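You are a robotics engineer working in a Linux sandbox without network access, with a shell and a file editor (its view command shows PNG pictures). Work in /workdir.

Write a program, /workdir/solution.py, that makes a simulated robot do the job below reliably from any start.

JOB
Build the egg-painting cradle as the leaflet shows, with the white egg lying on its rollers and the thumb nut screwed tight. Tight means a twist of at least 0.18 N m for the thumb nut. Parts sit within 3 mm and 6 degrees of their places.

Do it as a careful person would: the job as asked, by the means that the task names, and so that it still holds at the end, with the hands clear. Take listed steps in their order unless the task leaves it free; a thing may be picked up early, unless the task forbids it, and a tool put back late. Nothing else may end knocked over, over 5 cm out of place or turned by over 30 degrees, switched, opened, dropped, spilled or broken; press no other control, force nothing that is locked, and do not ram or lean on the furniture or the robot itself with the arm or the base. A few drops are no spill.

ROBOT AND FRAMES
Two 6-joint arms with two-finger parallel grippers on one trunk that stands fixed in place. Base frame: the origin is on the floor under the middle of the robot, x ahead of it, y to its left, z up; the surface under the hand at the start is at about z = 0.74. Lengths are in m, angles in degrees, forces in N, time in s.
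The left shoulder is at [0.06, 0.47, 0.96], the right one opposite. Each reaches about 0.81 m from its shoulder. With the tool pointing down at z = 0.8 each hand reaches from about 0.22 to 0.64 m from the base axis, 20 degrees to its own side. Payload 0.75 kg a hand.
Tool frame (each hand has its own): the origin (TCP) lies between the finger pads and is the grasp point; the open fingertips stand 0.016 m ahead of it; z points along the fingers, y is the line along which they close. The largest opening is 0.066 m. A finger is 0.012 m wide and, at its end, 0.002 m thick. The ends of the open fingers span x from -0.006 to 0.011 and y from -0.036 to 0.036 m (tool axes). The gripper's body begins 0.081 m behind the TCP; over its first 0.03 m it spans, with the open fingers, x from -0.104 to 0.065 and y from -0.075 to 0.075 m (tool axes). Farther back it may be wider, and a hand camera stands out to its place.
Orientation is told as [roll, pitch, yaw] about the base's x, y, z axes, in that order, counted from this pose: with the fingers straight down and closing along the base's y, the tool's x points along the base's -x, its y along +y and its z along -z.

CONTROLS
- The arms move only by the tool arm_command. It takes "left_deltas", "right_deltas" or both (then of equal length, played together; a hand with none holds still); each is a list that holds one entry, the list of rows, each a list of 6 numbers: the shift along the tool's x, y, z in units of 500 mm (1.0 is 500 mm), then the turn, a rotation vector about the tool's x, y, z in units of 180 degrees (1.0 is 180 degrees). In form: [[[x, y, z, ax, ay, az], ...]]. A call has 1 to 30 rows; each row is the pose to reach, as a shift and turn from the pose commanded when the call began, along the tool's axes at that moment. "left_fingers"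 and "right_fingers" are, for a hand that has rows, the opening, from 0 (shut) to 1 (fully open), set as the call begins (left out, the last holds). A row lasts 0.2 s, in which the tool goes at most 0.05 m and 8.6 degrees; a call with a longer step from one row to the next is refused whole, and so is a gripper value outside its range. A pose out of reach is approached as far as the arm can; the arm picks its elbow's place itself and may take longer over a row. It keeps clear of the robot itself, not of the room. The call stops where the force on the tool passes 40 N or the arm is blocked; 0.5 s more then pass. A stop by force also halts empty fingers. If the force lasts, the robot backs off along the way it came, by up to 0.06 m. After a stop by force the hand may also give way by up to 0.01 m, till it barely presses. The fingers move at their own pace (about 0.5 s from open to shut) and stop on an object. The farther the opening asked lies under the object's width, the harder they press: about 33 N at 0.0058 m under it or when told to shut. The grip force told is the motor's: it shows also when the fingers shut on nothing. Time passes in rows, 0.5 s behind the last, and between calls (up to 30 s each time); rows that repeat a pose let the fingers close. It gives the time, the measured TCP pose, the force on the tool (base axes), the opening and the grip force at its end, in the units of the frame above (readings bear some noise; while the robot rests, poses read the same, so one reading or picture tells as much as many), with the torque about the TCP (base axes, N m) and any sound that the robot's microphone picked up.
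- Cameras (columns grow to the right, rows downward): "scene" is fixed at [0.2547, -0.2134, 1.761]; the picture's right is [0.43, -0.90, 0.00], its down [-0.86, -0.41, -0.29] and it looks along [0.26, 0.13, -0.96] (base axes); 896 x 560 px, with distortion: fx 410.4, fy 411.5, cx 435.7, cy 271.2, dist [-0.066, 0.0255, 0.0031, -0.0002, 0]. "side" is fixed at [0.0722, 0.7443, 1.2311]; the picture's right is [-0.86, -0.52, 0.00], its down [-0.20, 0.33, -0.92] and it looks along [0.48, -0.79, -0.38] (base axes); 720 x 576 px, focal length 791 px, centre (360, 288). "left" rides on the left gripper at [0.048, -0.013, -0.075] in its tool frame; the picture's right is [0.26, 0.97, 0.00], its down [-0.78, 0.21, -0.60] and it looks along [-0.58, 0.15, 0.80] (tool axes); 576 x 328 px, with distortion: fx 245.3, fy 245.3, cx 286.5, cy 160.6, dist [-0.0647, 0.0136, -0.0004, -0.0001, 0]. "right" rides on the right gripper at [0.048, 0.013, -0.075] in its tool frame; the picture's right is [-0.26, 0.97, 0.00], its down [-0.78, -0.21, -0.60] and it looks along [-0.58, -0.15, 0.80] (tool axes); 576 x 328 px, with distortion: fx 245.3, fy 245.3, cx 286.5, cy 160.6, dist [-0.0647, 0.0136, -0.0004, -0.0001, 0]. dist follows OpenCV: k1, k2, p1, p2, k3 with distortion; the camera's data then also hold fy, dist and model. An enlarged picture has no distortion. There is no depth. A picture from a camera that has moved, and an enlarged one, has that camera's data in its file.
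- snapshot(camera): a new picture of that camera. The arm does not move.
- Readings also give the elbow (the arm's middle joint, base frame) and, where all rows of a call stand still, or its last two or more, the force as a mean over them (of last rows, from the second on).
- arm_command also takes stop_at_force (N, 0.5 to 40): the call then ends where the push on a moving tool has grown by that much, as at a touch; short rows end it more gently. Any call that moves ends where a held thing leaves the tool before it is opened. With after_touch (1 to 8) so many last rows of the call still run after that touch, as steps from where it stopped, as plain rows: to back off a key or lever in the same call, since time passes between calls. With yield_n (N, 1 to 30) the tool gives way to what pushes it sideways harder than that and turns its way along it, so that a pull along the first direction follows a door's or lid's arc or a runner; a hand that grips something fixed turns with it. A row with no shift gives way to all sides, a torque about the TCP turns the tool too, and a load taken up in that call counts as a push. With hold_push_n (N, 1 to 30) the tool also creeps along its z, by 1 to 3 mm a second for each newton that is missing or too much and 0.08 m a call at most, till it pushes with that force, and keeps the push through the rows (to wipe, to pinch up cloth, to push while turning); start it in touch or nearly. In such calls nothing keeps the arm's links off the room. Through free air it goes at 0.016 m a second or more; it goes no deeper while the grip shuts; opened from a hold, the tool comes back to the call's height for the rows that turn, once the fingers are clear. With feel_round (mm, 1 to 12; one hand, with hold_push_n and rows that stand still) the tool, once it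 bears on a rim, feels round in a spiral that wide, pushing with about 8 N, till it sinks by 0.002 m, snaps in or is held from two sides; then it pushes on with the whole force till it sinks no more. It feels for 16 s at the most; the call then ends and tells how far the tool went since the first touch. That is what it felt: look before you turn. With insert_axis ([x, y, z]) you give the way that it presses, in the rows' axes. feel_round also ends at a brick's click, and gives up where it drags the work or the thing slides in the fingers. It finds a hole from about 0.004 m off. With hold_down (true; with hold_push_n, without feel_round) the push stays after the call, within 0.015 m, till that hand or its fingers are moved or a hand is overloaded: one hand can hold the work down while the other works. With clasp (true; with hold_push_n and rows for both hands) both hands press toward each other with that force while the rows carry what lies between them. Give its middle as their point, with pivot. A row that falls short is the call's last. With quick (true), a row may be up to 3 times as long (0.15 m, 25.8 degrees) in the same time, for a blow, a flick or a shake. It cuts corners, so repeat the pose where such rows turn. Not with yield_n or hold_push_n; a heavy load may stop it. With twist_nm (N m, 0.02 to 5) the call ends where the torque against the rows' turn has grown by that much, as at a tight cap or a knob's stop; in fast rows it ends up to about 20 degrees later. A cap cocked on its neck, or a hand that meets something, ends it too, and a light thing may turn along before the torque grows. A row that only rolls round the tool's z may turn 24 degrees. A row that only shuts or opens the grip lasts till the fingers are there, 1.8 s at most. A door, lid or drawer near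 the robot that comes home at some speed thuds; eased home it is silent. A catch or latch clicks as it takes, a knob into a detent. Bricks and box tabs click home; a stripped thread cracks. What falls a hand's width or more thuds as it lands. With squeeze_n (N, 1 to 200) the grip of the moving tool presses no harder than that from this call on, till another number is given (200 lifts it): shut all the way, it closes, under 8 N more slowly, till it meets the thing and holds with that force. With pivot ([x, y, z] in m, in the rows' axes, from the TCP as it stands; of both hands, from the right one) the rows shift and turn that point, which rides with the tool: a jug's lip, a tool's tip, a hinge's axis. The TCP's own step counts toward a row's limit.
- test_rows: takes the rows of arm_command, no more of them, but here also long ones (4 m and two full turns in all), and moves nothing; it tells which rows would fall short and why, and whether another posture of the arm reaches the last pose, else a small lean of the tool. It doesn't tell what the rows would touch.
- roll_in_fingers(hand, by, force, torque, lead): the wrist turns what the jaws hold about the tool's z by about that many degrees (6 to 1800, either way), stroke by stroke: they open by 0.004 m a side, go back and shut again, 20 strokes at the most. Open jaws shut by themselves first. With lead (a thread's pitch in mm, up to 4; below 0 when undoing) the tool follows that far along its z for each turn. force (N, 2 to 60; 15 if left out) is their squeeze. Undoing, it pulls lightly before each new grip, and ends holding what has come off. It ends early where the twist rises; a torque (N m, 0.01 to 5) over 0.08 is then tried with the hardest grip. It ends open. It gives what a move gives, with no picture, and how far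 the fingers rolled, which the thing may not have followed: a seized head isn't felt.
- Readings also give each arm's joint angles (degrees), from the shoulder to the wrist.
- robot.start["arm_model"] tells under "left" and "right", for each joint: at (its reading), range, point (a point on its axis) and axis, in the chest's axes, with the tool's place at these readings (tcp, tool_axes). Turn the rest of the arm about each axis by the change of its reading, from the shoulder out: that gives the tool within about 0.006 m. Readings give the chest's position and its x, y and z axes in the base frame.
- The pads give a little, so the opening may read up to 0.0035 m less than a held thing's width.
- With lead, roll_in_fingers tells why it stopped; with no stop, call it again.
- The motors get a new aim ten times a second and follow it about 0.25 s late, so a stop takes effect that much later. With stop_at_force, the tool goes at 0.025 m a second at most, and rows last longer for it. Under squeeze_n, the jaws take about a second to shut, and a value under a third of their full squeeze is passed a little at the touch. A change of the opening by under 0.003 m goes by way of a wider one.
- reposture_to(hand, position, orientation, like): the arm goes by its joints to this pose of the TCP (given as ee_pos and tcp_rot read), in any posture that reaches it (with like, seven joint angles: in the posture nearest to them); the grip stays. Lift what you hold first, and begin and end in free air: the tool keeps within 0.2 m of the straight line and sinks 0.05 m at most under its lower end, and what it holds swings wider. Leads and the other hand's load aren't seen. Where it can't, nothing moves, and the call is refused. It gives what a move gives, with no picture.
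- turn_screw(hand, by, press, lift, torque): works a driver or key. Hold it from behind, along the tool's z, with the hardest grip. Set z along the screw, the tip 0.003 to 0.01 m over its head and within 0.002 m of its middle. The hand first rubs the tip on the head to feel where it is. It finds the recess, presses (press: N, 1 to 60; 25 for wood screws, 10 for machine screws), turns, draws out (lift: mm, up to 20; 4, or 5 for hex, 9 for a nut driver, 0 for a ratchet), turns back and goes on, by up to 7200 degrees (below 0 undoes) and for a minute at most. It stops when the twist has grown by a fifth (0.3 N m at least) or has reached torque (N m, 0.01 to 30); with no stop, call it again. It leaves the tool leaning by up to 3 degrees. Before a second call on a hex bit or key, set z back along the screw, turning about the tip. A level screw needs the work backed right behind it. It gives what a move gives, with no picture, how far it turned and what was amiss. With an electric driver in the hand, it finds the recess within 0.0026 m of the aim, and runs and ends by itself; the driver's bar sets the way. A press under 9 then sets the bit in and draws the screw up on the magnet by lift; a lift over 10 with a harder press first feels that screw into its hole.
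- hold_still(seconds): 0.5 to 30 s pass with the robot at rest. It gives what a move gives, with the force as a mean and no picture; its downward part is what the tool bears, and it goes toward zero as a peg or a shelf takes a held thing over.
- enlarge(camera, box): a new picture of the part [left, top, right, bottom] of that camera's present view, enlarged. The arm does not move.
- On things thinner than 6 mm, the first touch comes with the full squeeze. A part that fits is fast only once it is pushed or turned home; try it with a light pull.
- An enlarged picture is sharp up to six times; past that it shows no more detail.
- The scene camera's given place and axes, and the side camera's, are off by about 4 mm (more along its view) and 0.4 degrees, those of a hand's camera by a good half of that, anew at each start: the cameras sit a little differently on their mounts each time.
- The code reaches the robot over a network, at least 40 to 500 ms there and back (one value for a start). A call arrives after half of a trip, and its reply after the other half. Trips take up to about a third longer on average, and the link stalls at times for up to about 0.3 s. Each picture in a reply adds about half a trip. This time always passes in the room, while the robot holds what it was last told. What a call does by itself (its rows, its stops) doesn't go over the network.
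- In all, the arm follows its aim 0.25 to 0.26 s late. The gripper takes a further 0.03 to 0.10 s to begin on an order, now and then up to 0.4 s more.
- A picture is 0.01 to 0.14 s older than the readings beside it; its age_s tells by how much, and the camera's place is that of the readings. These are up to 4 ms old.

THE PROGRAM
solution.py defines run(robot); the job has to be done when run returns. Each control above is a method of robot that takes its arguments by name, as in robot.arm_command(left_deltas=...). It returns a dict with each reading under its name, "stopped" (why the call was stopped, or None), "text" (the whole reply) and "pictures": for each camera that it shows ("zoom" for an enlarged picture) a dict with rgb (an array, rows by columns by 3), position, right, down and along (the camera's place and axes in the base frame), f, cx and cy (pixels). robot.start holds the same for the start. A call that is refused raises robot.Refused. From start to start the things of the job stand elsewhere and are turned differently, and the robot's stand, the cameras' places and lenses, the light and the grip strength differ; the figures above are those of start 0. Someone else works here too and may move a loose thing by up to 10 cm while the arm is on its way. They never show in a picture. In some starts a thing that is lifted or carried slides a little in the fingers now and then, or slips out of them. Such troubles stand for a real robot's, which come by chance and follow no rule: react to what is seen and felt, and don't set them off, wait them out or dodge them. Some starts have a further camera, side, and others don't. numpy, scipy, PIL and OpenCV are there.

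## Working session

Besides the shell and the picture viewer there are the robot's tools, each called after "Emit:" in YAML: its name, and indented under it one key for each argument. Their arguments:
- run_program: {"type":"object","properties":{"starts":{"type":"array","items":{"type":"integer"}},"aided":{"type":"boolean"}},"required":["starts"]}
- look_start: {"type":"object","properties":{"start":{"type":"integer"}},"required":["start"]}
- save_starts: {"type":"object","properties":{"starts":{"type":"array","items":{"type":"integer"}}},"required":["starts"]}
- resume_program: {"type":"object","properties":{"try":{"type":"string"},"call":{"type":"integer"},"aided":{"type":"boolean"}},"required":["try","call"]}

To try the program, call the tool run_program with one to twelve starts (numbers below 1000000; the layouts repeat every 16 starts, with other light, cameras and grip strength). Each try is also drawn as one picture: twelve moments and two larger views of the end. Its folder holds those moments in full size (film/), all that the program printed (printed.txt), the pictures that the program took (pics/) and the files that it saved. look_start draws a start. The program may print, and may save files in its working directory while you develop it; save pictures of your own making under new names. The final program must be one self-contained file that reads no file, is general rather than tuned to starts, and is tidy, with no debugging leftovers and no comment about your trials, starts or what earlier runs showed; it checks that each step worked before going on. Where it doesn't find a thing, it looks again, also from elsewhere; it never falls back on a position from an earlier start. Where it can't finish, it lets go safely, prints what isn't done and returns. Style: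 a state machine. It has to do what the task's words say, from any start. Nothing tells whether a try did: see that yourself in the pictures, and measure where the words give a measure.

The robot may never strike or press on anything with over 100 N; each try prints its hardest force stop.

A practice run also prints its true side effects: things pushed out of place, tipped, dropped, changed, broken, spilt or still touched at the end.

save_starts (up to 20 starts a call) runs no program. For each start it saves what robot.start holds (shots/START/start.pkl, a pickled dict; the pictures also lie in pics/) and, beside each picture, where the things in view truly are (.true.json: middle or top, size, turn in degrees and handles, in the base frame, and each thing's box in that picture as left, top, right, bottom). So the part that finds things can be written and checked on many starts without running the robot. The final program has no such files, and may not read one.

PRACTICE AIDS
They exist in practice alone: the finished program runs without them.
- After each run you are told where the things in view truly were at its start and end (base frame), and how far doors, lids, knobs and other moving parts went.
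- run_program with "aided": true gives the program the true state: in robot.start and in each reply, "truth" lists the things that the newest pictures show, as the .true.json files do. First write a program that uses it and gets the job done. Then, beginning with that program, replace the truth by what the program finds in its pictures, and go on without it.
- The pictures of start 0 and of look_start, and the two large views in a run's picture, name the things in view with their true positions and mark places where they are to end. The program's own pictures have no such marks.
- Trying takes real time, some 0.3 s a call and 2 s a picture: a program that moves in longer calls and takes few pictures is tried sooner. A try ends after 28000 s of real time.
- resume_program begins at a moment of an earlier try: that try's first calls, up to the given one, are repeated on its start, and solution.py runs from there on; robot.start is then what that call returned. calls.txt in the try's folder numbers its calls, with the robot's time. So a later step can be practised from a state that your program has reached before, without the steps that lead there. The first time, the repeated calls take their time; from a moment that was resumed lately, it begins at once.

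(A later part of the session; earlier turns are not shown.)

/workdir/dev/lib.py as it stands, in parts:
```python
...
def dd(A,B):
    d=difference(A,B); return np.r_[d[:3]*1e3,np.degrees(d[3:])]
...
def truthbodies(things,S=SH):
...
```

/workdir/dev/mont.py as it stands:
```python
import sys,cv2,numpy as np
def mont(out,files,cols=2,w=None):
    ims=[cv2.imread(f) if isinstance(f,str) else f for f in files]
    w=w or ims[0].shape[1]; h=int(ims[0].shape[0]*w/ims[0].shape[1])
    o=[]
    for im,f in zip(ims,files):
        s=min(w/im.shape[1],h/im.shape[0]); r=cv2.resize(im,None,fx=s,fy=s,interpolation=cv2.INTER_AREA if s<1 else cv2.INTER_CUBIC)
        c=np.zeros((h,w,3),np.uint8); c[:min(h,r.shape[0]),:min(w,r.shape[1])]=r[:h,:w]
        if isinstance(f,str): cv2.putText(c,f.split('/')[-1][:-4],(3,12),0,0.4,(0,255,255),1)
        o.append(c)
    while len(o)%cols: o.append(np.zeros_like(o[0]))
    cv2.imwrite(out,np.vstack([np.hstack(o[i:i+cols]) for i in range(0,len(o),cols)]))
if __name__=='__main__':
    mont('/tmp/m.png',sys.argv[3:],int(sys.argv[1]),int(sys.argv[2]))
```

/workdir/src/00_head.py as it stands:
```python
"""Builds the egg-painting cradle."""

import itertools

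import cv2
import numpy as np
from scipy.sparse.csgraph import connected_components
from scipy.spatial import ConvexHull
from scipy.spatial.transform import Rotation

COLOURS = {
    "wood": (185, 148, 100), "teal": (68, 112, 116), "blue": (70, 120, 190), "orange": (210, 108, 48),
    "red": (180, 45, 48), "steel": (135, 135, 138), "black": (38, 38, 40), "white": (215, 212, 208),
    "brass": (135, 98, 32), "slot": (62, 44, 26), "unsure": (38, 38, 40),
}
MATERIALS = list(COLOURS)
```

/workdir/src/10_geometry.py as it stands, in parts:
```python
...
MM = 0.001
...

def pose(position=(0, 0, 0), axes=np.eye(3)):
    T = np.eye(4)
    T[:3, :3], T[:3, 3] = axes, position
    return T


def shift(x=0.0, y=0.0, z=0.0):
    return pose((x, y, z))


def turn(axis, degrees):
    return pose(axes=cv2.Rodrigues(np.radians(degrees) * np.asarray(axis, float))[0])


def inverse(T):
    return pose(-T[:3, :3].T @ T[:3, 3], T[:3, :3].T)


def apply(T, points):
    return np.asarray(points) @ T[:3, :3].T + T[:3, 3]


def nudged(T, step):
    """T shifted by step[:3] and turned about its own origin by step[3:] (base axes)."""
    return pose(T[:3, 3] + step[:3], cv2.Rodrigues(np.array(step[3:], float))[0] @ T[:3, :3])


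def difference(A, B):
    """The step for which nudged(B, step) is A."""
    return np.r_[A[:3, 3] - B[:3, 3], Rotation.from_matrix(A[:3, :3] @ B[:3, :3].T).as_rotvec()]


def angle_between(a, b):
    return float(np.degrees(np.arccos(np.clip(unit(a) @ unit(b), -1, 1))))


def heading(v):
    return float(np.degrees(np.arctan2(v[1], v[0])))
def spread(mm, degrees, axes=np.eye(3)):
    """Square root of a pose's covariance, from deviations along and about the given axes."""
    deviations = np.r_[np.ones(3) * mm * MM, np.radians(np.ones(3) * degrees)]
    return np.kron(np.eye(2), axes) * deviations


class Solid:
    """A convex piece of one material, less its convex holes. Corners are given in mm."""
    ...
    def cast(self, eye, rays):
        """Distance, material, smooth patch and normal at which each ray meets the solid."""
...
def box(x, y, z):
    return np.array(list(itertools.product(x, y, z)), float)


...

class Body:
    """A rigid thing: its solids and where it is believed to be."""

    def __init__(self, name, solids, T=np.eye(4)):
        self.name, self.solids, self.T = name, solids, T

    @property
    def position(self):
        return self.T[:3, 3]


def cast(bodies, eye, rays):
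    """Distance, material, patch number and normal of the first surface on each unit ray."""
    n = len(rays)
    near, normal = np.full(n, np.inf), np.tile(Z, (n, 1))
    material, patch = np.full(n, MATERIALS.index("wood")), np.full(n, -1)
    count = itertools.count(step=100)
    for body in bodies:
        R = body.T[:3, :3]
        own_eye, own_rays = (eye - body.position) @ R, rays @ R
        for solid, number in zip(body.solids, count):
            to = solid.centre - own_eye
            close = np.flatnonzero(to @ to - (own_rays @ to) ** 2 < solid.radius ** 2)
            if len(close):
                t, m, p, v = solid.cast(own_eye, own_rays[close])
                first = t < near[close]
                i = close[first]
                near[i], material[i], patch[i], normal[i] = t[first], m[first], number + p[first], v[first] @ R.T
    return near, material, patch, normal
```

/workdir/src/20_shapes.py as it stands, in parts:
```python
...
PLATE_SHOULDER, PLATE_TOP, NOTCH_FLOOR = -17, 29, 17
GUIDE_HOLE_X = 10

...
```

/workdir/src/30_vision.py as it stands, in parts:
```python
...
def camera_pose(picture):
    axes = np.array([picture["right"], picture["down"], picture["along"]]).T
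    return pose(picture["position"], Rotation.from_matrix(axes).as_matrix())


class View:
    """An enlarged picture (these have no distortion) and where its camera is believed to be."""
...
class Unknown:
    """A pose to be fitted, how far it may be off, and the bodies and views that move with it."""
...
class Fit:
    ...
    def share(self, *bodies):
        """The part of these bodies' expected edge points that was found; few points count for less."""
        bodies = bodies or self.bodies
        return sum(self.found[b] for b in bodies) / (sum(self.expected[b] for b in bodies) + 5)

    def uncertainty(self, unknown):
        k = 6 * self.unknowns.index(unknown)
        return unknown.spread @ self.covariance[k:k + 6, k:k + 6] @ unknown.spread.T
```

View /tmp/m.png

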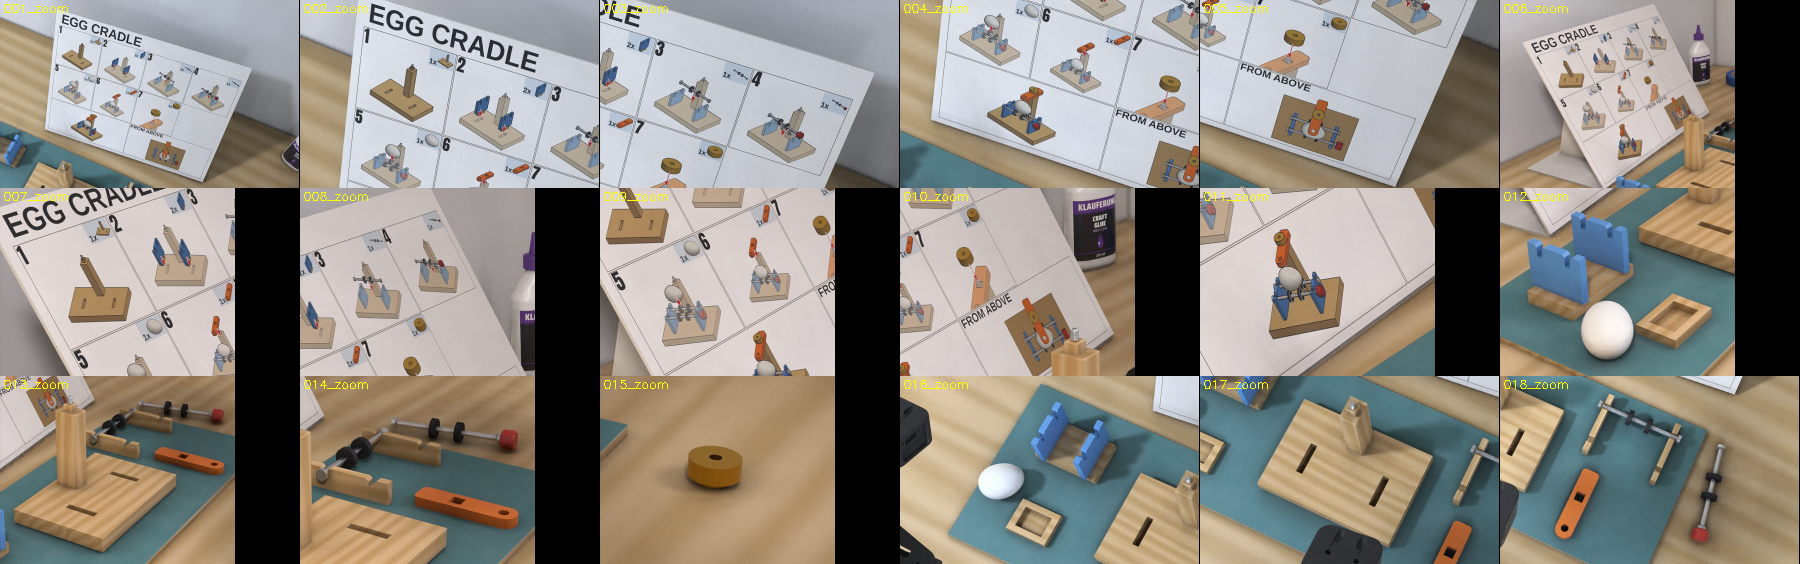

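```bash
cd /workdir && python3 -c "
import cv2,numpy as np
a=cv2.imread('runs/001_start0/pics/005_zoom.png');b=cv2.imread('runs/001_start0/pics/004_zoom.png');c=cv2.imread('runs/001_start0/pics/002_zoom.png')
A=cv2.resize(a[250:490,200:500],None,fx=2,fy=2,interpolation=cv2.INTER_CUBIC)
B=cv2.resize(b[220:460,220:520],None,fx=2,fy=2,interpolation=cv2.INTER_CUBIC)
C=cv2.resize(c[320:560,150:450],None,fx=2,fy=2,interpolation=cv2.INTER_CUBIC)
cv2.imwrite('/tmp/m.png',np.hstack([A,B,C]))"
```

```text
(no output)
```

View /tmp/m.png

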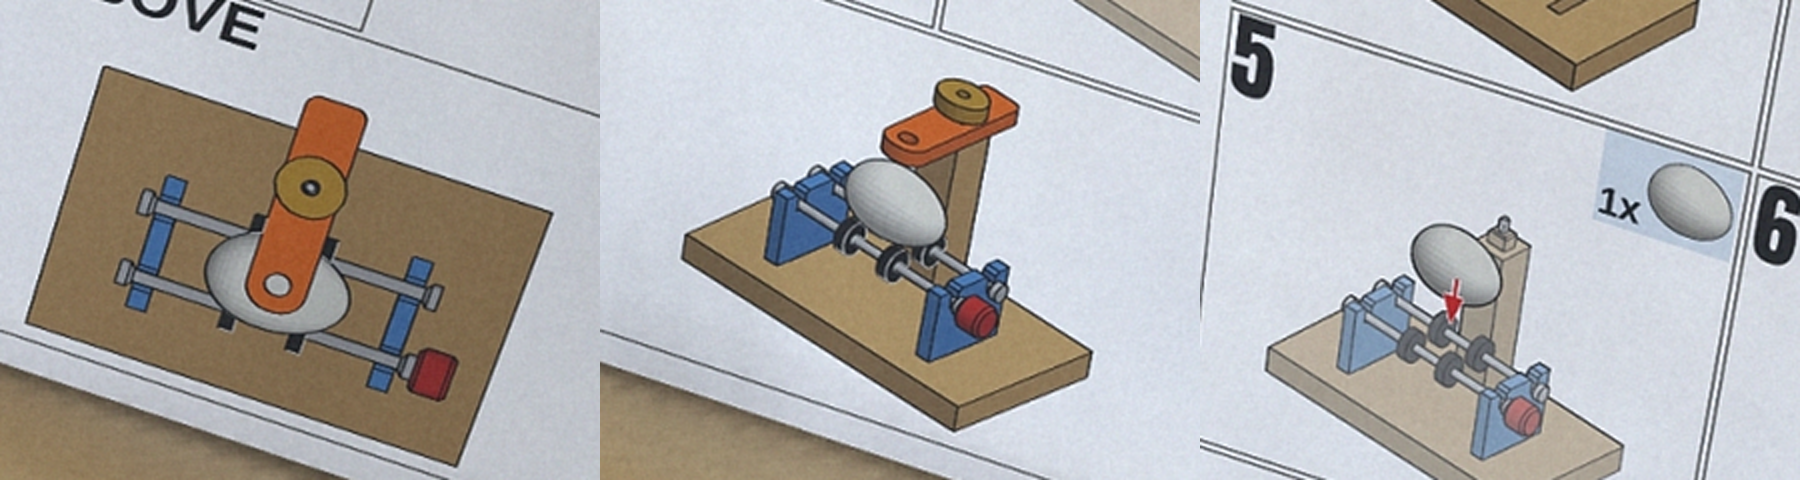

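```bash
cd /workdir && export OPENBLAS_NUM_THREADS=1 && tail -45 runs/008_start8/solution.py; python3 -c "
import pickle,numpy as np
t,L=pickle.load(open('runs/008_start8/log.pkl','rb'))
for e in (L[0],L[-1]):
    print(e[0],e[1]); print({k:v for k,v in e[2].items() if k!='rgb'},e[2]['rgb'].shape)
for i in range(16):
    s=pickle.load(open(f'shots/{i}/start.pkl','rb'))
    print(i,s['left_joint angles'],s['right_joint angles'],s['chest position'],s['pictures']['scene']['rgb'].shape,s['pictures']['left']['rgb'].shape,round(s['pictures']['left']['f']),'side' in s['pictures'])
print({k:v for k,v in s['pictures']['scene'].items() if k!='rgb'})
"
```

```text
        g={a.k+'_deltas':[rows]}
        if fingers is not None: g[a.k+'_fingers']=fingers
        a.last=a.r.arm_command(**g,**kw); a.cmd=Ts[-1]
        if a.last['stopped']: print('STOP',a.last['stopped']); a.cmd=Tread(a.last,a.k)
        return a.last
    def go(a,T,step=0.04,hold=0,**kw):
        d=T[:3,3]-a.cmd[:3,3]; w=Rot.from_matrix(T[:3,:3]@a.cmd[:3,:3].T).as_rotvec()
        n=int(max(1,np.ceil(np.linalg.norm(d)/step),np.ceil(np.degrees(np.linalg.norm(w))/8)))
        Ts=[pose(a.cmd[:3,3]+d*k/n,Rot.from_rotvec(w*k/n).as_matrix()@a.cmd[:3,:3]) for k in range(1,n+1)]
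        return a.rows(Ts+[Ts[-1]]*hold,**kw)
    def show(s,tag=''):
        l=s.last;k=s.k
        print(tag,'t',l['t'],l[k+'_ee_pos'],l[k+'_tcp_rot'],'F',l[k+'_ft_force'],l[k+'_torque'],l[k+'_width'],l['stopped'])
def run(robot):
    L=Arm(robot,'left'); R=Arm(robot,'right')
    log=[]
    park=lambda a:a.repost(pose([0.3,-0.55*a.s,1.05],rpy([0,0,0])))
    park(L);park(R)
    th=robot.start['truth']
    b=np.array([o for o in th if o['name']=='cradle base'][0]['centre'])+[0.0075,0,0];b[2]=0.74
    for cam in('scene','side'):
        p=robot.start['pictures'][cam]
        pts=[(b+[0,0,0.06],0.1),(b+[0.03,0,0.13],0.03),(b+[0,0.19,0.03],0.09),(b+[0.05,0.185,0.04],0.04),(b+[0,-0.19,0.02],0.11)]+[(np.array(o['centre']),0.05) for o in th if o['name'] in('wooden egg','thumb nut','drive roller','pen guide')]
        for P,r in pts:
            d=P-p['position'];z=d@p['along'];u=p['cx']+p['f']*(d@p['right'])/z;v=p['cy']+p['f']*(d@p['down'])/z;h=max(r*p['f']/z,40);w=h*p['rgb'].shape[1]/p['rgb'].shape[0]
            try: log.append((cam,None,robot.enlarge(camera=cam,box=[int(max(0,u-w)),int(max(0,v-h)),int(u+w),int(v+h)])['pictures']['zoom']))
            except robot.Refused as e: print(e)
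    rng=np.random.default_rng(1)
    for a in(L,R):
        for i in range(36):
            while 1:
                az=rng.uniform(-60,60)+35*a.s; tilt=rng.uniform(0,50); roll=rng.uniform(-50,50) if i<24 else rng.uniform(-170,170)
                Rm=rz(az)@rpy([0,-tilt,0])@rz(roll)
                look=Rm@np.array([-0.3,0,0.95]); h=rng.uniform(0.19,0.25)
                if look[2]>-0.5: continue
                p=b+[rng.uniform(-.08,.03),rng.uniform(-.1,.2)*-a.s,0]+look/look[2]*h
                T=pose(p,Rm);q=ik(T,a.s)
                if 25<q[2]<140 and abs(q[5])<165 and 20<q[4]<118 and p[0]<b[0]+0.02 and p[0]>0.2 and (i==0 or abs(q[5]-ik(a.cmd,a.s)[5])<100): break
            try: r=a.repost(T)
            except robot.Refused as e: print(e);continue
            if i%6==5: r=a.go(T,fingers=[0.7,0.45,0.2,0,1,1][i//6],hold=3)
            log.append((a.k,{k:v for k,v in r.items() if k not in('truth','text')},robot.enlarge(camera=a.k,box=[0,0,576,328])['pictures']['zoom'],T))
            if i%6==5: a.go(T,fingers=1)
        park(a)
    pickle.dump((th,log),open('log.pkl','wb'))
scene None
{'position': array([ 0.6396, -0.0578,  1.7748]), 'right': array([0.2001, 0.9798, 0.    ]), 'down': array([ 0.9535, -0.1947, -0.2299]), 'along': array([-0.2252,  0.046 , -0.9732]), 'f': 2749.4, 'cx': 430.9, 'cy': 74.9, 'age_s': 0.087} (563, 896, 3)
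right {'stopped': None, 't': 229.4, 'left_ee_pos': [0.2997, 0.5502, 1.0461], 'left_tcp_rot': [-0.2, 1.0, 0.1], 'left_ft_force': [0.4, -0.4, -0.4], 'left_mean force': [0.35, 0.09, -0.24], 'left_torque': [-0.01, -0.03, 0.03], 'left_width': 0.0659, 'left_grip_force': 0.1, 'left_joint angles': [-18.4, -19.4, 0.0, 112.6, -0.1, 87.8, -18.3], 'left_elbow': [0.019, 0.4561, 1.2629], 'right_ee_pos': [0.4202, -0.1803, 0.9314], 'right_tcp_rot': [8.3, -19.4, 43.9], 'right_ft_force': [6.5, 4.4, -1.1], 'right_mean force': [6.28, 4.9, -1.56], 'right_torque': [0.01, -0.17, -0.05], 'right_width': 0.0659, 'right_grip_force': 0.0, 'right_joint angles': [33.9, 13.2, 0.0, 100.5, 15.1, 49.6, -19.7], 'right_elbow': [0.165, -0.3989, 1.2379], "right joints allow a turn about the tool's z of": [190.0, -150.0], 'chest position': [-0.0, 0.0, 0.96], 'chest axes': [[1.0, 0.0, 0.0], [0.0, 1.0, 0.0], [0.0, 0.0, 1.0]], 'pictures': {}}
{'position': array([ 0.3686, -0.2266,  0.9856]), 'right': array([-0.522 ,  0.8252,  0.2159]), 'down': array([0.5944, 0.1704, 0.7859]), 'along': array([ 0.6117,  0.5385, -0.5794]), 'f': 225.4, 'cx': 286.2, 'cy': 159.3, 'age_s': 0.105} (326, 576, 3)
0 [50.2, 7.8, 0.0, 76.2, 0.0, 96.7, 50.1] [59.8, 10.1, 0.0, 73.6, 0.0, 96.9, 59.9] [0.0002, 0.0, 0.96] (560, 896, 3) (328, 576, 3) 245 True
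1 [22.9, 7.4, 0.0, 86.4, 0.1, 86.9, 22.8] [52.9, 21.5, 0.0, 67.9, 0.0, 91.4, 52.8] [0.0, 0.0001, 0.96] (560, 896, 3) (328, 576, 3) 245 True
2 [43.9, 20.9, 0.0, 78.3, 0.0, 81.5, 43.7] [53.3, 24.0, 0.0, 73.5, -0.1, 83.2, 53.2] [-0.0002, -0.0001, 0.9599] (560, 896, 3) (328, 576, 3) 245 True
3 [51.4, 14.3, 0.0, 76.0, 0.1, 90.4, 51.4] [52.8, 20.8, 0.0, 69.6, -0.1, 90.3, 52.7] [-0.0, 0.0, 0.96] (560, 896, 3) (328, 576, 3) 245 True
4 [49.6, 3.3, 0.0, 79.1, 0.0, 98.2, 49.5] [61.1, 20.6, 0.0, 63.8, 0.1, 96.3, 60.9] [-0.0001, -0.0001, 0.9599] (560, 896, 3) (328, 576, 3) 245 True
5 [60.4, 17.8, 0.0, 61.4, 0.1, 101.6, 60.4] [39.8, 4.1, 0.0, 86.1, -0.1, 90.4, 39.7] [-0.0, -0.0001, 0.96] (560, 896, 3) (328, 576, 3) 245 True
6 [62.4, 29.9, 0.0, 48.6, 0.0, 102.3, 62.4] [38.5, -1.4, 0.0, 90.1, 0.0, 91.9, 38.4] [-0.0, 0.0001, 0.96] (560, 896, 3) (328, 576, 3) 245 True
7 [41.3, 10.0, 0.0, 81.5, 0.0, 89.3, 41.1] [52.9, 21.2, 0.0, 68.1, -0.1, 91.3, 52.9] [-0.0001, -0.0, 0.9602] (560, 896, 3) (328, 576, 3) 245 True
8 [50.9, 11.9, 0.0, 76.4, 0.1, 92.4, 50.8] [59.6, 7.9, 0.0, 73.8, -0.1, 98.8, 59.5] [-0.0, 0.0, 0.96] (560, 896, 3) (328, 576, 3) 245 True
9 [-47.6, 2.4, 0.0, 91.6, 0.0, 88.2, -47.7] [52.2, 18.3, 0.0, 75.3, 0.1, 87.0, 52.1] [0.0002, -0.0, 0.96] (560, 896, 3) (328, 576, 3) 245 True
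10 [41.9, 13.0, 0.0, 86.1, -0.1, 81.7, 41.8] [52.7, 20.6, 0.0, 69.4, -0.1, 90.7, 52.6] [-0.0, 0.0001, 0.96] (560, 896, 3) (328, 576, 3) 245 True
11 [41.9, 13.0, 0.0, 84.5, 0.0, 83.3, 41.8] [60.1, 13.4, 0.0, 68.1, 0.0, 99.1, 60.0] [-0.0001, 0.0, 0.9599] (560, 896, 3) (328, 576, 3) 245 True
12 [-39.0, 24.8, 0.0, 76.1, 0.0, 81.7, -39.0] [41.0, 9.2, 0.0, 88.0, 0.0, 83.4, 40.8] [0.0, 0.0002, 0.9601] (560, 896, 3) (328, 576, 3) 245 True
13 [-47.6, 2.4, 0.0, 86.0, -0.2, 93.7, -47.7] [51.2, 13.4, 0.0, 81.1, 0.0, 86.2, 51.1] [0.0001, 0.0001, 0.96] (560, 896, 3) (328, 576, 3) 245 True
14 [-46.1, 2.6, 0.0, 95.1, -0.1, 84.3, -46.0] [52.9, 21.1, 0.0, 72.0, 0.0, 87.5, 52.8] [-0.0001, -0.0, 0.96] (560, 896, 3) (328, 576, 3) 245 True
15 [-33.3, 2.3, 0.0, 91.6, -0.1, 88.1, -33.3] [49.9, 5.8, 0.0, 74.9, 0.0, 100.0, 49.8] [-0.0001, -0.0001, 0.96] (560, 896, 3) (328, 576, 3) 245 True
{'position': array([0.0738, 0.3363, 1.8698]), 'right': array([-0.4752, -0.8799,  0.    ]), 'down': array([-0.8073,  0.436 , -0.3977]), 'along': array([ 0.35  , -0.189 , -0.9175]), 'f': 624.4, 'cx': 435.7, 'cy': 271.2, 'fy': 626.1, 'dist': array([-0.066 ,  0.0255,  0.0031, -0.0002,  0.    ]), 'model': 'radial', 'age_s': 0.123}
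```

```bash
cd /workdir && export OPENBLAS_NUM_THREADS=1 && python3 - <<'E'
import re
s=open('src/10_geometry.py').read()
a=s.index('def pose(');b=s.index('def angle_between')
s=s[:a]+'''def pose(position=(0, 0, 0), axes=np.eye(3)):
    """A 4 x 4 matrix. Like the functions that follow, it also takes stacks."""
    T = np.zeros(np.broadcast_shapes(np.shape(position)[:-1], axes.shape[:-2]) + (4, 4))
    T[..., :3, :3], T[..., :3, 3], T[..., 3, 3] = axes, position, 1
    return T


def shift(x=0.0, y=0.0, z=0.0):
    return pose(np.stack(np.broadcast_arrays(x, y, z), -1))


def turn(axis, degrees):
    a, K = np.radians(degrees)[..., None, None], np.cross(np.eye(3), axis)
    return pose(axes=np.eye(3) + np.sin(a) * K + (1 - np.cos(a)) * (K @ K))


def inverse(T):
    return np.linalg.inv(T)


def apply(T, points):
    return np.asarray(points) @ T[:3, :3].T + T[:3, 3]


def nudged(T, step):
    """T shifted by step[:3] and turned about its own origin by step[3:] (base axes)."""
    step = np.array(step, float)
    return pose(T[..., :3, 3] + step[..., :3], Rotation.from_rotvec(step[..., 3:]).as_matrix() @ T[..., :3, :3])


def difference(A, B):
    """The step for which nudged(B, step) is A."""
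    rotation = Rotation.from_matrix(A[..., :3, :3] @ B[..., :3, :3].swapaxes(-1, -2))
    return np.concatenate([A[..., :3, 3] - B[..., :3, 3], rotation.as_rotvec()], -1)


'''+s[b:]
open('src/10_geometry.py','w').write(s)
E
cat > src/40_kinematics.py <<'E'
# ---------------------------------------------------------------- an arm's kinematics (degrees)

JOINT_AXES = np.array([Z, Y, Y, Z, Y, Z])
ELBOW_SET, UPPER_ARM, FOREARM, HAND = 0.05955, 0.3, 0.3, 0.1997
LINKS = shift([0, ELBOW_SET, 0, 0, 0, 0], 0, [0, UPPER_ARM, FOREARM, 0, 0, HAND])


def chain(q):
    """The frames at the links' ends, counted from the shoulder. The last is the tool's."""
    frames = [np.eye(4)]
    for axis, angle, link in zip(JOINT_AXES, np.moveaxis(q, -1, 0), LINKS):
        frames.append(frames[-1] @ turn(axis, angle) @ link)
    return np.stack(frames[1:], -3)


def forward(q):
    return chain(q)[..., -1, :, :]


def jacobian(q):
    """For each joint, the tool's step for one radian."""
    frames = chain(q)
    axes = np.einsum("...jab,jb->...ja", frames[..., :3, :3], JOINT_AXES)
    arms = frames[..., -1:, :3, 3] - (frames @ inverse(LINKS))[..., :3, 3]
    return np.concatenate([np.cross(axes, arms), axes], -1)


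def levers(q):
    """The lever that a weight at the tool has on each joint."""
    return -jacobian(q)[..., 2]


def backward(T):
    """The joints for a tool pose, elbow up. Out of reach, the arm is stretched."""
    wrist = T[..., :3, 3] - HAND * T[..., :3, 2]
    upper, lean = np.hypot(ELBOW_SET, UPPER_ARM), np.arctan2(ELBOW_SET, UPPER_ARM)
    bend = np.arccos(np.clip(((wrist ** 2).sum(-1) - upper ** 2 - FOREARM ** 2) / (2 * upper * FOREARM), -1, 1))
    x, y, z = np.moveaxis(wrist, -1, 0)
    rise = np.arctan2(FOREARM * np.sin(bend), upper + FOREARM * np.cos(bend))
    waist, shoulder, elbow = np.degrees([np.arctan2(y, x), np.arctan2(np.hypot(x, y), z) - rise - lean, bend + lean])
    M = turn(Y, -shoulder - elbow) @ turn(Z, -waist) @ T
    hand = np.degrees([np.arctan2(M[..., 1, 2], M[..., 0, 2]), np.arccos(np.clip(M[..., 2, 2], -1, 1)),
                       np.arctan2(M[..., 2, 1], -M[..., 2, 0])])
    return np.stack([waist, shoulder, elbow, *hand], -1)


class Calibration:
    """Where an arm's tool and camera truly are at given joint readings, learnt from that camera's views."""

    STAND, LENS, MISFIT = spread(7, 0.5), spread(2, 0.25), spread(0.4, 0.08)
    ZEROS, SAG = np.array([0.7, 1.0, 1.5, 2.0, 2.5, 3.5]), np.array([0, 0.7, 1.0, 1.5, 1.5, 0])

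    def __init__(self, shoulder, camera):
        self.nominal = shoulder, camera
        self.sightings = []
        self.x, self.covariance = np.zeros(24), np.eye(24)
        self.set(self.x)

    def set(self, x):
        stand, lens, zeros, sag = x.reshape(4, 6)
        self.shoulder, self.camera = nudged(self.nominal[0], self.STAND @ stand), nudged(self.nominal[1], self.LENS @ lens)
        self.zeros, self.sag = self.ZEROS * zeros, self.SAG * sag

    def tool(self, q):
        return self.shoulder @ forward(q + self.zeros + self.sag * levers(q))

    def joints(self, T):
        q = backward(inverse(self.shoulder) @ T) - self.zeros
        return q - self.sag * levers(q)

    def slopes(self, q):
        """The camera's pose, and how it changes with each unknown figure."""
        poses = []
        for change in np.eye(25, 24) * 0.01:
            self.set(self.x + change)
            poses.append(self.tool(q) @ self.camera)
        return poses[-1], np.stack([difference(T, poses[-1]) for T in poses[:-1]], -1) / 0.01

    def doubt(self, q):
        """The spread of the camera's pose."""
        shoulder, (_, J) = self.shoulder, self.slopes(q)
        self.shoulder = shoulder
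        return np.linalg.cholesky(J @ self.covariance @ J.T + 4 * self.MISFIT ** 2)

    def learn(self, q, seen, covariance):
        self.sightings.append((q, seen, inverse(np.linalg.cholesky(covariance + self.MISFIT ** 2))))
        qs, poses, scales = map(np.array, zip(*self.sightings))
        crowd = np.exp(-(np.linalg.norm(qs - qs[:, None], axis=2) / 15) ** 2).sum(1)
        for k in range(3):
            T, J = self.slopes(qs)
            J, miss = scales @ J, np.einsum("nab,nb->na", scales, difference(poses, T))
            weight = 1 / crowd / (1 + (k > 0) * (miss ** 2).sum(1) / 30)
            self.covariance = inverse(np.einsum("n,nai,naj->ij", weight, J, J) + np.eye(24))
            self.x = self.x + self.covariance @ (np.einsum("n,nai,na->i", weight, J, miss) - self.x)
        self.set(self.x)
        self.anchor(q, seen)

    def anchor(self, q, seen):
        """Takes up what the model misses at this posture."""
        self.shoulder = seen @ inverse(self.tool(q) @ self.camera) @ self.shoulder
E
cat > /tmp/t1.py <<'E'
exec(open('/workdir/dev/lib.py').read())
DOWN=np.diag([-1.,1,-1])
for st in (8,5,2):
    th,L=pickle.load(open(f'runs/008_start{st}/log.pkl','rb'))
    B=truthbodies(th); fix=[b for b in B if b.name in('project board','cradle base','bearing plate','pen guide')]; oth=[b for b in B if b not in fix]
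    for side,s in(('left',-1),('right',1)):
        E=[e for e in L if e[0]==side]
        sh=shift(0.06,-0.47*s,0.96); r=E[0][1]
        Tr=pose(r[side+'_ee_pos'],Rotation.from_euler('xyz',r[side+'_tcp_rot'],degrees=True).as_matrix()@DOWN)
        cam=inverse(Tr)@camera_pose(E[0][2]); C=Calibration(sh,cam); out=[];t=time.time()
        for e in E[:24]:
            q=backward(inverse(sh)@camera_pose(e[2])@inverse(cam))
            T=C.tool(q)@C.camera; v=View(e[2],T); S=C.doubt(q)
            if not C.sightings: S=spread(6,3)
            u=Unknown(T,S*1.3,[v]); f=Fit([v],[u],fix,oth)
            d=dd(v.T,T);out.append('%.1f/%.1f(%.0f|%.2f)'%(np.linalg.norm(d[:3]),np.linalg.norm(d[3:]),np.linalg.norm(S[:3])*1e3,f.share()))
            if f.share()>0.3: C.learn(q,v.T,f.uncertainty(u))
        print(st,side,time.time()-t,' '.join(out[:14]));print('  ',C.x[:6]*np.r_[7,7,7,.5,.5,.5],C.x[6:12]*np.r_[2,2,2,.25,.25,.25],C.zeros,C.sag)
E
python3 /tmp/t1.py
```

```text
8 left 3.8281803131103516 3.0/5.1(10|0.89) 1.0/0.2(3|0.73) 3.0/0.5(4|0.61) 2.9/0.2(2|0.76) 2.2/0.4(3|0.73) 1.2/0.0(2|0.54) 0.9/0.1(2|0.74) 0.4/0.1(2|0.90) 0.4/0.2(2|0.64) 0.7/0.1(1|0.70) 0.4/0.1(2|0.87) 0.9/0.3(2|0.73) 0.8/0.1(2|0.87) 0.7/0.1(2|0.67)
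   [ 2.81  2.12  1.24  0.13 -0.54  0.23] [-1.77 -0.31  0.35 -0.1  -0.11 -0.01] [ 0.45  0.45  0.09 -2.08  1.12 -3.24] [ 0.   -0.37  0.34  0.13  0.15  0.  ]
8 right 4.607915878295898 6.3/5.5(10|0.72) 2.1/0.7(5|0.82) 0.9/0.2(2|0.65) 0.9/0.1(3|0.78) 0.5/0.2(2|0.68) 0.7/0.1(2|0.71) 1.2/0.2(2|0.72) 0.6/0.1(2|0.78) 1.4/0.3(2|0.83) 0.3/0.1(2|0.69) 1.8/0.2(2|0.79) 1.2/0.2(2|0.69) 0.4/0.2(1|0.65) 0.3/0.1(2|0.40)
   [-3.09 -7.66  2.41  0.51 -0.46 -0.52] [-2.05 -0.53  3.63  0.31 -0.12 -0.  ] [-1.03  0.32  0.27  5.61 -1.57 -0.18] [ 0.   -0.04  0.33 -0.29 -0.08  0.  ]
5 left 4.896184682846069 4.5/3.1(10|0.89) 2.0/0.3(3|0.75) 1.5/0.3(5|0.77) 2.0/0.3(2|0.74) 0.6/0.2(2|0.92) 0.2/0.2(2|0.64) 0.9/0.1(1|0.77) 0.3/0.1(2|0.81) 1.1/0.1(2|0.76) 0.8/0.1(2|0.62) 0.5/0.1(1|0.76) 0.6/0.2(2|0.74) 0.8/0.1(2|0.90) 0.9/0.1(1|0.75)
   [ 1.16 -1.83  1.16  0.33 -0.41 -0.17] [ 0.3   1.7   1.17  0.23 -0.12 -0.02] [-0.33  0.34  0.1   1.97  0.21  1.03] [ 0.   -0.3   0.21 -0.05 -0.39  0.  ]
5 right 4.2653093338012695 10.7/4.5(10|0.65) 2.8/0.6(5|0.67) 0.7/0.4(3|0.72) 1.4/0.1(2|0.84) 0.3/0.1(2|0.66) 0.8/0.1(2|0.72) 0.5/0.1(2|0.63) 0.8/0.1(2|0.83) 0.8/0.1(2|0.67) 0.8/0.2(2|0.59) 0.7/0.1(1|0.65) 0.7/0.1(1|0.64) 0.5/0.1(1|0.69) 0.3/0.0(1|0.65)
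   [ 7.07 -1.46  0.97  0.35 -0.24 -0.43] [-1.08 -0.89 -0.45 -0.06 -0.22  0.01] [-0.85  0.09  0.    3.6   2.36 -0.23] [ 0.    0.07  0.31  0.74 -0.37  0.  ]
2 left 3.710879325866699 7.3/1.7(10|0.88) 2.2/0.3(3|0.78) 2.0/0.4(4|0.60) 1.3/0.2(2|0.77) 0.4/0.1(2|0.70) 1.0/0.2(2|0.68) 0.2/0.1(2|0.84) 0.7/0.2(2|0.67) 0.9/0.2(2|0.69) 1.0/0.1(1|0.88) 1.3/0.2(2|0.89) 1.0/0.1(2|0.79) 0.3/0.0(2|0.65) 0.6/0.1(1|0.74)
   [-2.96  0.4   1.69  0.14 -0.19 -0.18] [ 1.68 -1.59 -2.37  0.06 -0.06  0.  ] [-0.36  0.2   0.15  1.59 -0.79 -2.56] [ 0.   -0.32  0.43 -0.14 -0.45  0.  ]
2 right 3.4863409996032715 10.0/2.5(10|0.86) 1.1/0.1(4|0.59) 1.2/0.2(4|0.60) 0.6/0.1(2|0.64) 1.1/0.2(2|0.75) 0.7/0.2(2|0.76) 0.4/0.1(2|0.78) 0.7/0.0(1|0.70) 0.9/0.1(2|0.81) 0.9/0.1(2|0.65) 1.1/0.3(2|0.80) 0.5/0.1(1|0.28) 1.1/0.1(2|0.61) 0.8/0.1(2|0.67)
   [ 3.17 -2.77  2.02  0.23 -0.22 -0.21] [ 2.89 -0.59  0.18 -0.23 -0.18  0.01] [-0.42  0.03  0.31  1.97  0.68 -1.88] [0.   0.01 0.15 0.11 0.52 0.  ]
```

```bash
cd /workdir && export OPENBLAS_NUM_THREADS=1 && python3 - <<'E'
s=open('src/10_geometry.py').read()
a=s.index('class Body:');b=s.index('def cast(bodies')
s=s[:a]+'''class Body:
    """A rigid thing: its solids and where it is believed to be."""

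    def __init__(self, name, solids, T=np.eye(4)):
        self.name, self.solids, self.T = name, solids, T
        points = np.vstack([s.corners for s in solids] + [s.points for s in solids])
        self.cloud = points[np.unique(np.round(points / (3 * MM)), axis=0, return_index=True)[1]]
        self.middle, self.half = (points.max(0) + points.min(0)) / 2, np.ptp(points, axis=0) / 2
        self.radius = np.linalg.norm(points - self.middle, axis=1).max()

    @property
    def position(self):
        return self.T[:3, 3]

    def at(self, T):
        twin = copy.copy(self)
        twin.T = T
        return twin

    def distance(self, other, most):
        """How near the other's edges come to this body, if nearer than most."""
        T = inverse(self.T) @ other.T
        if (np.abs(apply(T, other.middle) - self.middle) > self.half + other.radius + most).any():
            return most
        points = apply(T, other.cloud)
        points = points[(np.abs(points - self.middle) < self.half + most).all(1)]
        return min(s.distance(points).min(initial=most) for s in self.solids) if len(points) else most


def gap(these, those, most=10 * MM):
    """The least distance between two sets of bodies, if less than most."""
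    for a, b in itertools.product(these, those):
        most = b.distance(a, a.distance(b, most))
    return most


'''+s[b:]
open('src/10_geometry.py','w').write(s)
s=open('src/00_head.py').read().replace('import itertools','import copy\nimport itertools')
open('src/00_head.py','w').write(s)
s=open('src/40_kinematics.py').read().replace('np.array([0.7, 1.0, 1.5, 2.0, 2.5, 3.5]), np.array([0, 0.7, 1.0, 1.5, 1.5, 0])','np.array([0.7, 0.5, 0.5, 3.0, 2.0, 3.0]), np.array([0, 0.4, 0.5, 0.6, 0.6, 0])')
open('src/40_kinematics.py','w').write(s)
E
cat >> src/20_shapes.py <<'E'


def finger_shape():
    """In the tool's axes, with y counted outward from the pad."""
    sections = (((-3, 8), 3, FINGERTIP), ((-8, 12), 7, 0), ((-22, 23), 24, -38), ((-27, 29), 27, -50), ((-22, 22), 27, -80))
    return [Solid(np.vstack([box(x, (0, y), (z,)) for x, y, z in sections]), "unsure")]


def palm_shape(camera_y):
    boxes = (((-33, 30), (-76, 76), (-103, -78)), ((-113, -65), (-22, 22), (-138, -96)), ((-70, 0), (-24, 24), (-150, -103)),
             ((30, 64), (camera_y - 10, camera_y + 10), (-94, -71)), ((-32, 32), (-36, 36), (-235, -103)))
    return [Solid(box(*b), "unsure") for b in boxes]
E
sed -i 's/^GUIDE_HOLE_X = 10/GUIDE_HOLE_X, FINGERTIP = 10, 17/' src/20_shapes.py
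ls runs/009_start8/pics | head -40; python3 dev/mont.py 3 600 $(ls runs/009_start8/pics/*zoom.png | head -6)
```

```text
000_left.json
000_left.png
000_right.json
000_right.png
000_scene.json
000_scene.png
000_side.json
000_side.png
005_zoom.json
005_zoom.png
009_zoom.json
009_zoom.png
012_zoom.json
012_zoom.png
016_zoom.json
016_zoom.png
020_zoom.json
020_zoom.png
023_zoom.json
023_zoom.png
027_zoom.json
027_zoom.png
031_zoom.json
031_zoom.png
034_zoom.json
034_zoom.png
038_zoom.json
038_zoom.png
042_zoom.json
042_zoom.png
045_zoom.json
045_zoom.png
049_zoom.json
049_zoom.png
053_zoom.json
053_zoom.png
056_zoom.json
056_zoom.png
060_zoom.json
060_zoom.png
```

View /tmp/m.png

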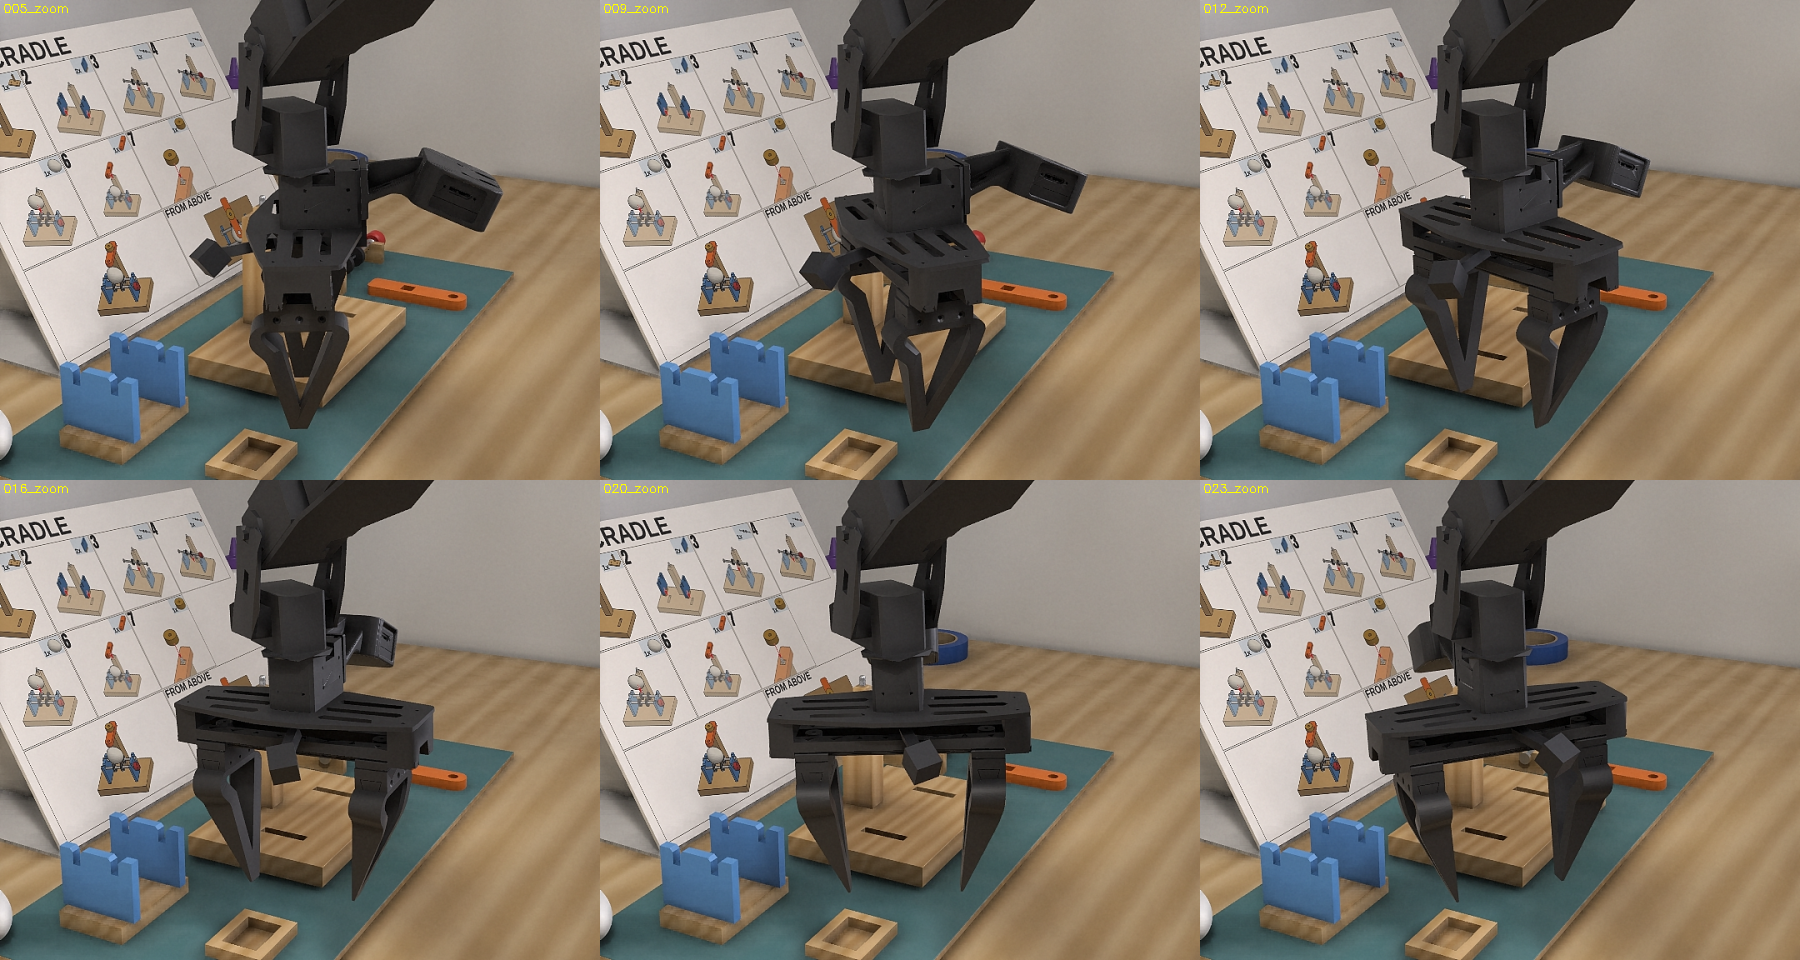

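```bash
cd /workdir && python3 - <<'E'
s=open('src/20_shapes.py').read()
a=s.index('def palm_shape')
s=s[:a]+'''def palm_shape(camera):
    boxes = (((-33, 30), (-76, 76), (-103, -78)), ((-113, -65), (-22, 22), (-138, -96)),
             ((-70, 0), (-22, 22), (-140, -108)), ((-26, 26), (-30, 30), (-225, -103)))
    lens = apply(camera, box((-10, 10), (-10, 10), (-19, -1)) * MM) / MM
    return [Solid(box(*b), "unsure") for b in boxes] + [Solid(lens, "unsure")]
'''
open('src/20_shapes.py','w').write(s)
E
cat > src/50_arm.py <<'E'
# ---------------------------------------------------------------- moving an arm

DOWN = turn(Y, 180)
FULL_OPENING = 66 * MM


class Trouble(Exception):
    """A step went wrong."""


def friction(q):
    """How far each joint trails its order: the middle and the half width of the band in which it sticks."""
    lever = levers(q)
    upper, fore = np.sin(np.radians([q[1] + 11.2, q[1] + q[2]]))
    middle = [0, -0.6 - 1.13 * upper + 0.18 * fore - lever[2], 0.58 - 0.75 * fore - 0.6 * lever[2],
              -2.5 * lever[3], -1.9 * lever[4], 0]
    half = [0.15, 0.16 + abs(0.56 * upper + 0.51 * fore + 0.66 * lever[2]), max(0.2, 0.36 * fore + 1.35 * lever[2] - 0.28),
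            0.2, 0.28, 0.27]
    return np.array(middle), np.array(half)


class Arm:
    """Moves by joint angles, ordering each joint ahead by what its friction holds back."""

    def __init__(self, robot, side):
        self.robot, self.side = robot, side
        self.sign = 1 if side == "right" else -1
        self.mirror = np.array([self.sign, 1, 1, self.sign, 1, self.sign])
        self.shoulder = shift(0.06, -0.47 * self.sign, 0.96)
        self.parked = self.mirror * [-20, -25, 118, 0, 80, 0]
        self.read(robot.start)
        self.ordered, self.opening = self.q, FULL_OPENING
        self.lens = inverse(self.shoulder @ forward(self.q)) @ camera_pose(robot.start["pictures"][side])
        self.model = Calibration(self.shoulder, self.lens)
        self.palm, self.finger = Body("palm", palm_shape(self.lens)), Body("finger", finger_shape())

    def read(self, reply):
        """Takes the joint angles, made finer by the tool's pose, and the fingers' opening."""
        self.reply, self.width = reply, reply[f"{self.side}_width"]
        q = self.mirror * np.delete(reply[f"{self.side}_joint angles"], 2)
        axes = Rotation.from_euler("xyz", reply[f"{self.side}_tcp_rot"], degrees=True).as_matrix()
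        scale = inverse(spread(0.1, 0.04))
        miss = scale @ difference(pose(reply[f"{self.side}_ee_pos"], axes) @ DOWN, self.shoulder @ forward(q))
        J = scale @ jacobian(q).T * np.radians(0.04)
        self.q = q + 0.04 * np.linalg.solve(J.T @ J + np.eye(6), J.T @ miss)

    @property
    def T(self):
        return self.model.tool(self.q)

    def bodies(self, T, opening):
        fingers = [self.finger.at(T @ np.diag([1, s, 1, 1]) @ shift(y=opening / 2)) for s in (-1, 1)]
        return [self.palm.at(T)] + fingers

    def order(self, postures, **options):
        """Sends the arm through these joint angles, a row for each."""
        for first in range(0, len(postures), 30):
            batch = np.array(postures[first:first + 30])
            steps = difference(inverse(forward(self.ordered)) @ forward(batch), np.eye(4))
            rows = steps / np.repeat([0.5, np.pi], 3)
            fingers = float(np.clip(self.opening / FULL_OPENING, 0, 1))
            self.read(self.robot.arm_command(**{f"{self.side}_deltas": [rows.tolist()], f"{self.side}_fingers": fingers},
                                             **options))
            self.ordered = self.q if self.reply["stopped"] else batch[-1]
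            if self.reply["stopped"]:
                raise Trouble(f"the {self.side} arm stopped: {self.reply['stopped']}")

    def follow(self, path, pace=1.0):
        """Runs along a path of joint angles, and ends with the joints at ease."""
        postures, ahead, start = [], np.zeros(6), self.q
        for end in path:
            step = np.abs(np.radians(end - start) @ jacobian(np.array([start, (start + end) / 2, end]))).max(0)
            size = max(np.linalg.norm(step[:3]) / (24 * MM), np.degrees(np.linalg.norm(step[3:])) / 5.5,
                       np.abs(end - start).max() / 8)
            ahead = np.clip((end - start) / 0.04, -1, 1)
            for q in np.linspace(start, end, 2 + int(size / pace))[1:]:
                middle, half = friction(q)
                postures.append(q + middle + ahead * half)
            start = end
        self.order(postures + [postures[-1]] * 2 + [start + friction(start)[0]])

    def line(self, T, pace=0.4):
        """Moves the tool straight to T."""
        step = difference(T, self.T)
        count = 1 + int(max(np.linalg.norm(step[:3]) / (10 * MM), np.degrees(np.linalg.norm(step[3:])) / 3))
        self.follow(self.model.joints(nudged(self.T, np.linspace(0, step, count + 1)[1:])), pace)

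    def set_fingers(self, opening, **options):
        self.opening = opening
        self.order([self.ordered], **options)

    def rezero(self):
        """Gives the present posture as an order in full, since rows count from the order before. For free air."""
        T = self.shoulder @ forward(self.q)
        angles = Rotation.from_matrix((T @ DOWN)[:3, :3]).as_euler("xyz", degrees=True)
        self.ordered = self.q
        self.read(self.robot.reposture_to(hand=self.side, position=T[:3, 3].tolist(), orientation=angles.tolist(),
                                          like=np.insert(self.mirror * self.q, 2, 0).tolist()))
E
python3 - <<'E'
import json,numpy as np
for i in range(16):
    import glob
    th={}
    for f in glob.glob(f'/workdir/shots/{i}/pics/*.true.json'):
        for o in json.load(open(f))['things']: th[o['name']]=o
    b=np.array(th['project board']['centre'][:2])
    print(i,b,' | '.join('%s %.2f %.2f %d y%d t%d'%(n.split()[0][:2],*th[n]['centre'][:2],th[n]['centre'][2]*1000-740,th[n]['yaw'],th[n]['tilt']) if n in th else '-' for n in('plain roller','drive roller','wooden egg','thumb nut')))
E
```

```text
0 [0.54 0.03] pl 0.62 -0.16 23 y-90 t10 | dr 0.58 -0.29 11 y-171 t0 | wo 0.51 0.27 28 y-43 t0 | th 0.36 -0.22 7 y-100 t0
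1 [0.54 0.03] pl 0.54 -0.29 11 y8 t0 | dr 0.40 -0.24 11 y-40 t0 | wo 0.59 0.36 22 y-59 t0 | th 0.36 0.04 7 y-27 t0
2 [0.49 0.03] pl 0.47 -0.27 11 y-169 t0 | dr 0.52 -0.17 23 y-90 t9 | wo 0.50 0.31 28 y-178 t0 | th 0.38 -0.18 13 y-122 t0
3 [0.49 0.03] pl 0.57 -0.16 23 y-90 t10 | dr 0.47 -0.23 17 y145 t23 | wo 0.45 0.27 28 y32 t0 | th 0.27 -0.23 7 y168 t0
4 [0.54 0.03] pl 0.62 -0.16 23 y-90 t10 | dr 0.53 -0.24 17 y98 t11 | wo 0.42 0.34 22 y-44 t0 | th 0.42 -0.29 7 y1 t0
5 [ 0.49 -0.07] pl 0.47 -0.34 17 y120 t11 | dr 0.59 -0.36 11 y16 t0 | wo 0.58 0.19 28 y167 t0 | th 0.38 -0.32 13 y-20 t0
6 [ 0.49 -0.07] pl 0.57 -0.26 23 y-90 t10 | dr 0.52 -0.27 23 y-90 t9 | wo 0.37 0.04 28 y85 t0 | th 0.40 -0.36 7 y32 t0
7 [0.54 0.03] pl 0.68 -0.12 11 y93 t124 | dr 0.38 -0.02 13 y-7 t4 | wo 0.49 0.27 28 y82 t0 | th 0.42 -0.26 10 y-14 t36
8 [ 0.49 -0.02] pl 0.57 -0.21 23 y-90 t10 | dr 0.52 -0.22 23 y-90 t9 | wo 0.60 0.25 28 y163 t0 | th 0.62 -0.34 7 y-176 t0
9 [0.49 0.03] pl 0.57 -0.16 23 y-90 t10 | dr 0.51 -0.29 13 y76 t4 | wo 0.34 0.00 22 y-96 t0 | th 0.37 0.08 13 y19 t0
10 [0.49 0.03] pl 0.57 -0.16 23 y-90 t10 | dr 0.47 -0.27 13 y147 t4 | wo 0.30 0.09 22 y-8 t0 | th 0.32 -0.04 7 y102 t0
11 [ 0.54 -0.07] pl 0.39 -0.13 11 y120 t11 | dr 0.63 -0.44 11 y27 t8 | wo 0.53 0.28 22 y53 t0 | th 0.45 -0.29 13 y47 t0
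12 [ 0.59 -0.02] pl 0.44 -0.25 11 y169 t1 | dr 0.54 -0.35 11 y20 t0 | wo 0.32 0.04 22 y-46 t0 | th 0.49 -0.13 13 y135 t0
13 [0.54 0.03] pl 0.56 -0.28 11 y99 t1 | dr 0.38 -0.04 13 y4 t4 | wo 0.67 0.36 22 y-65 t96 | th 0.31 -0.09 7 y-55 t0
14 [ 0.49 -0.02] pl 0.45 -0.30 15 y-81 t14 | dr 0.35 -0.08 13 y-64 t4 | wo 0.59 0.30 22 y112 t177 | th 0.27 -0.02 7 y-48 t0Traceback (most recent call last):
  File "<stdin>", line 7, in <module>
KeyError: 'project board'
```

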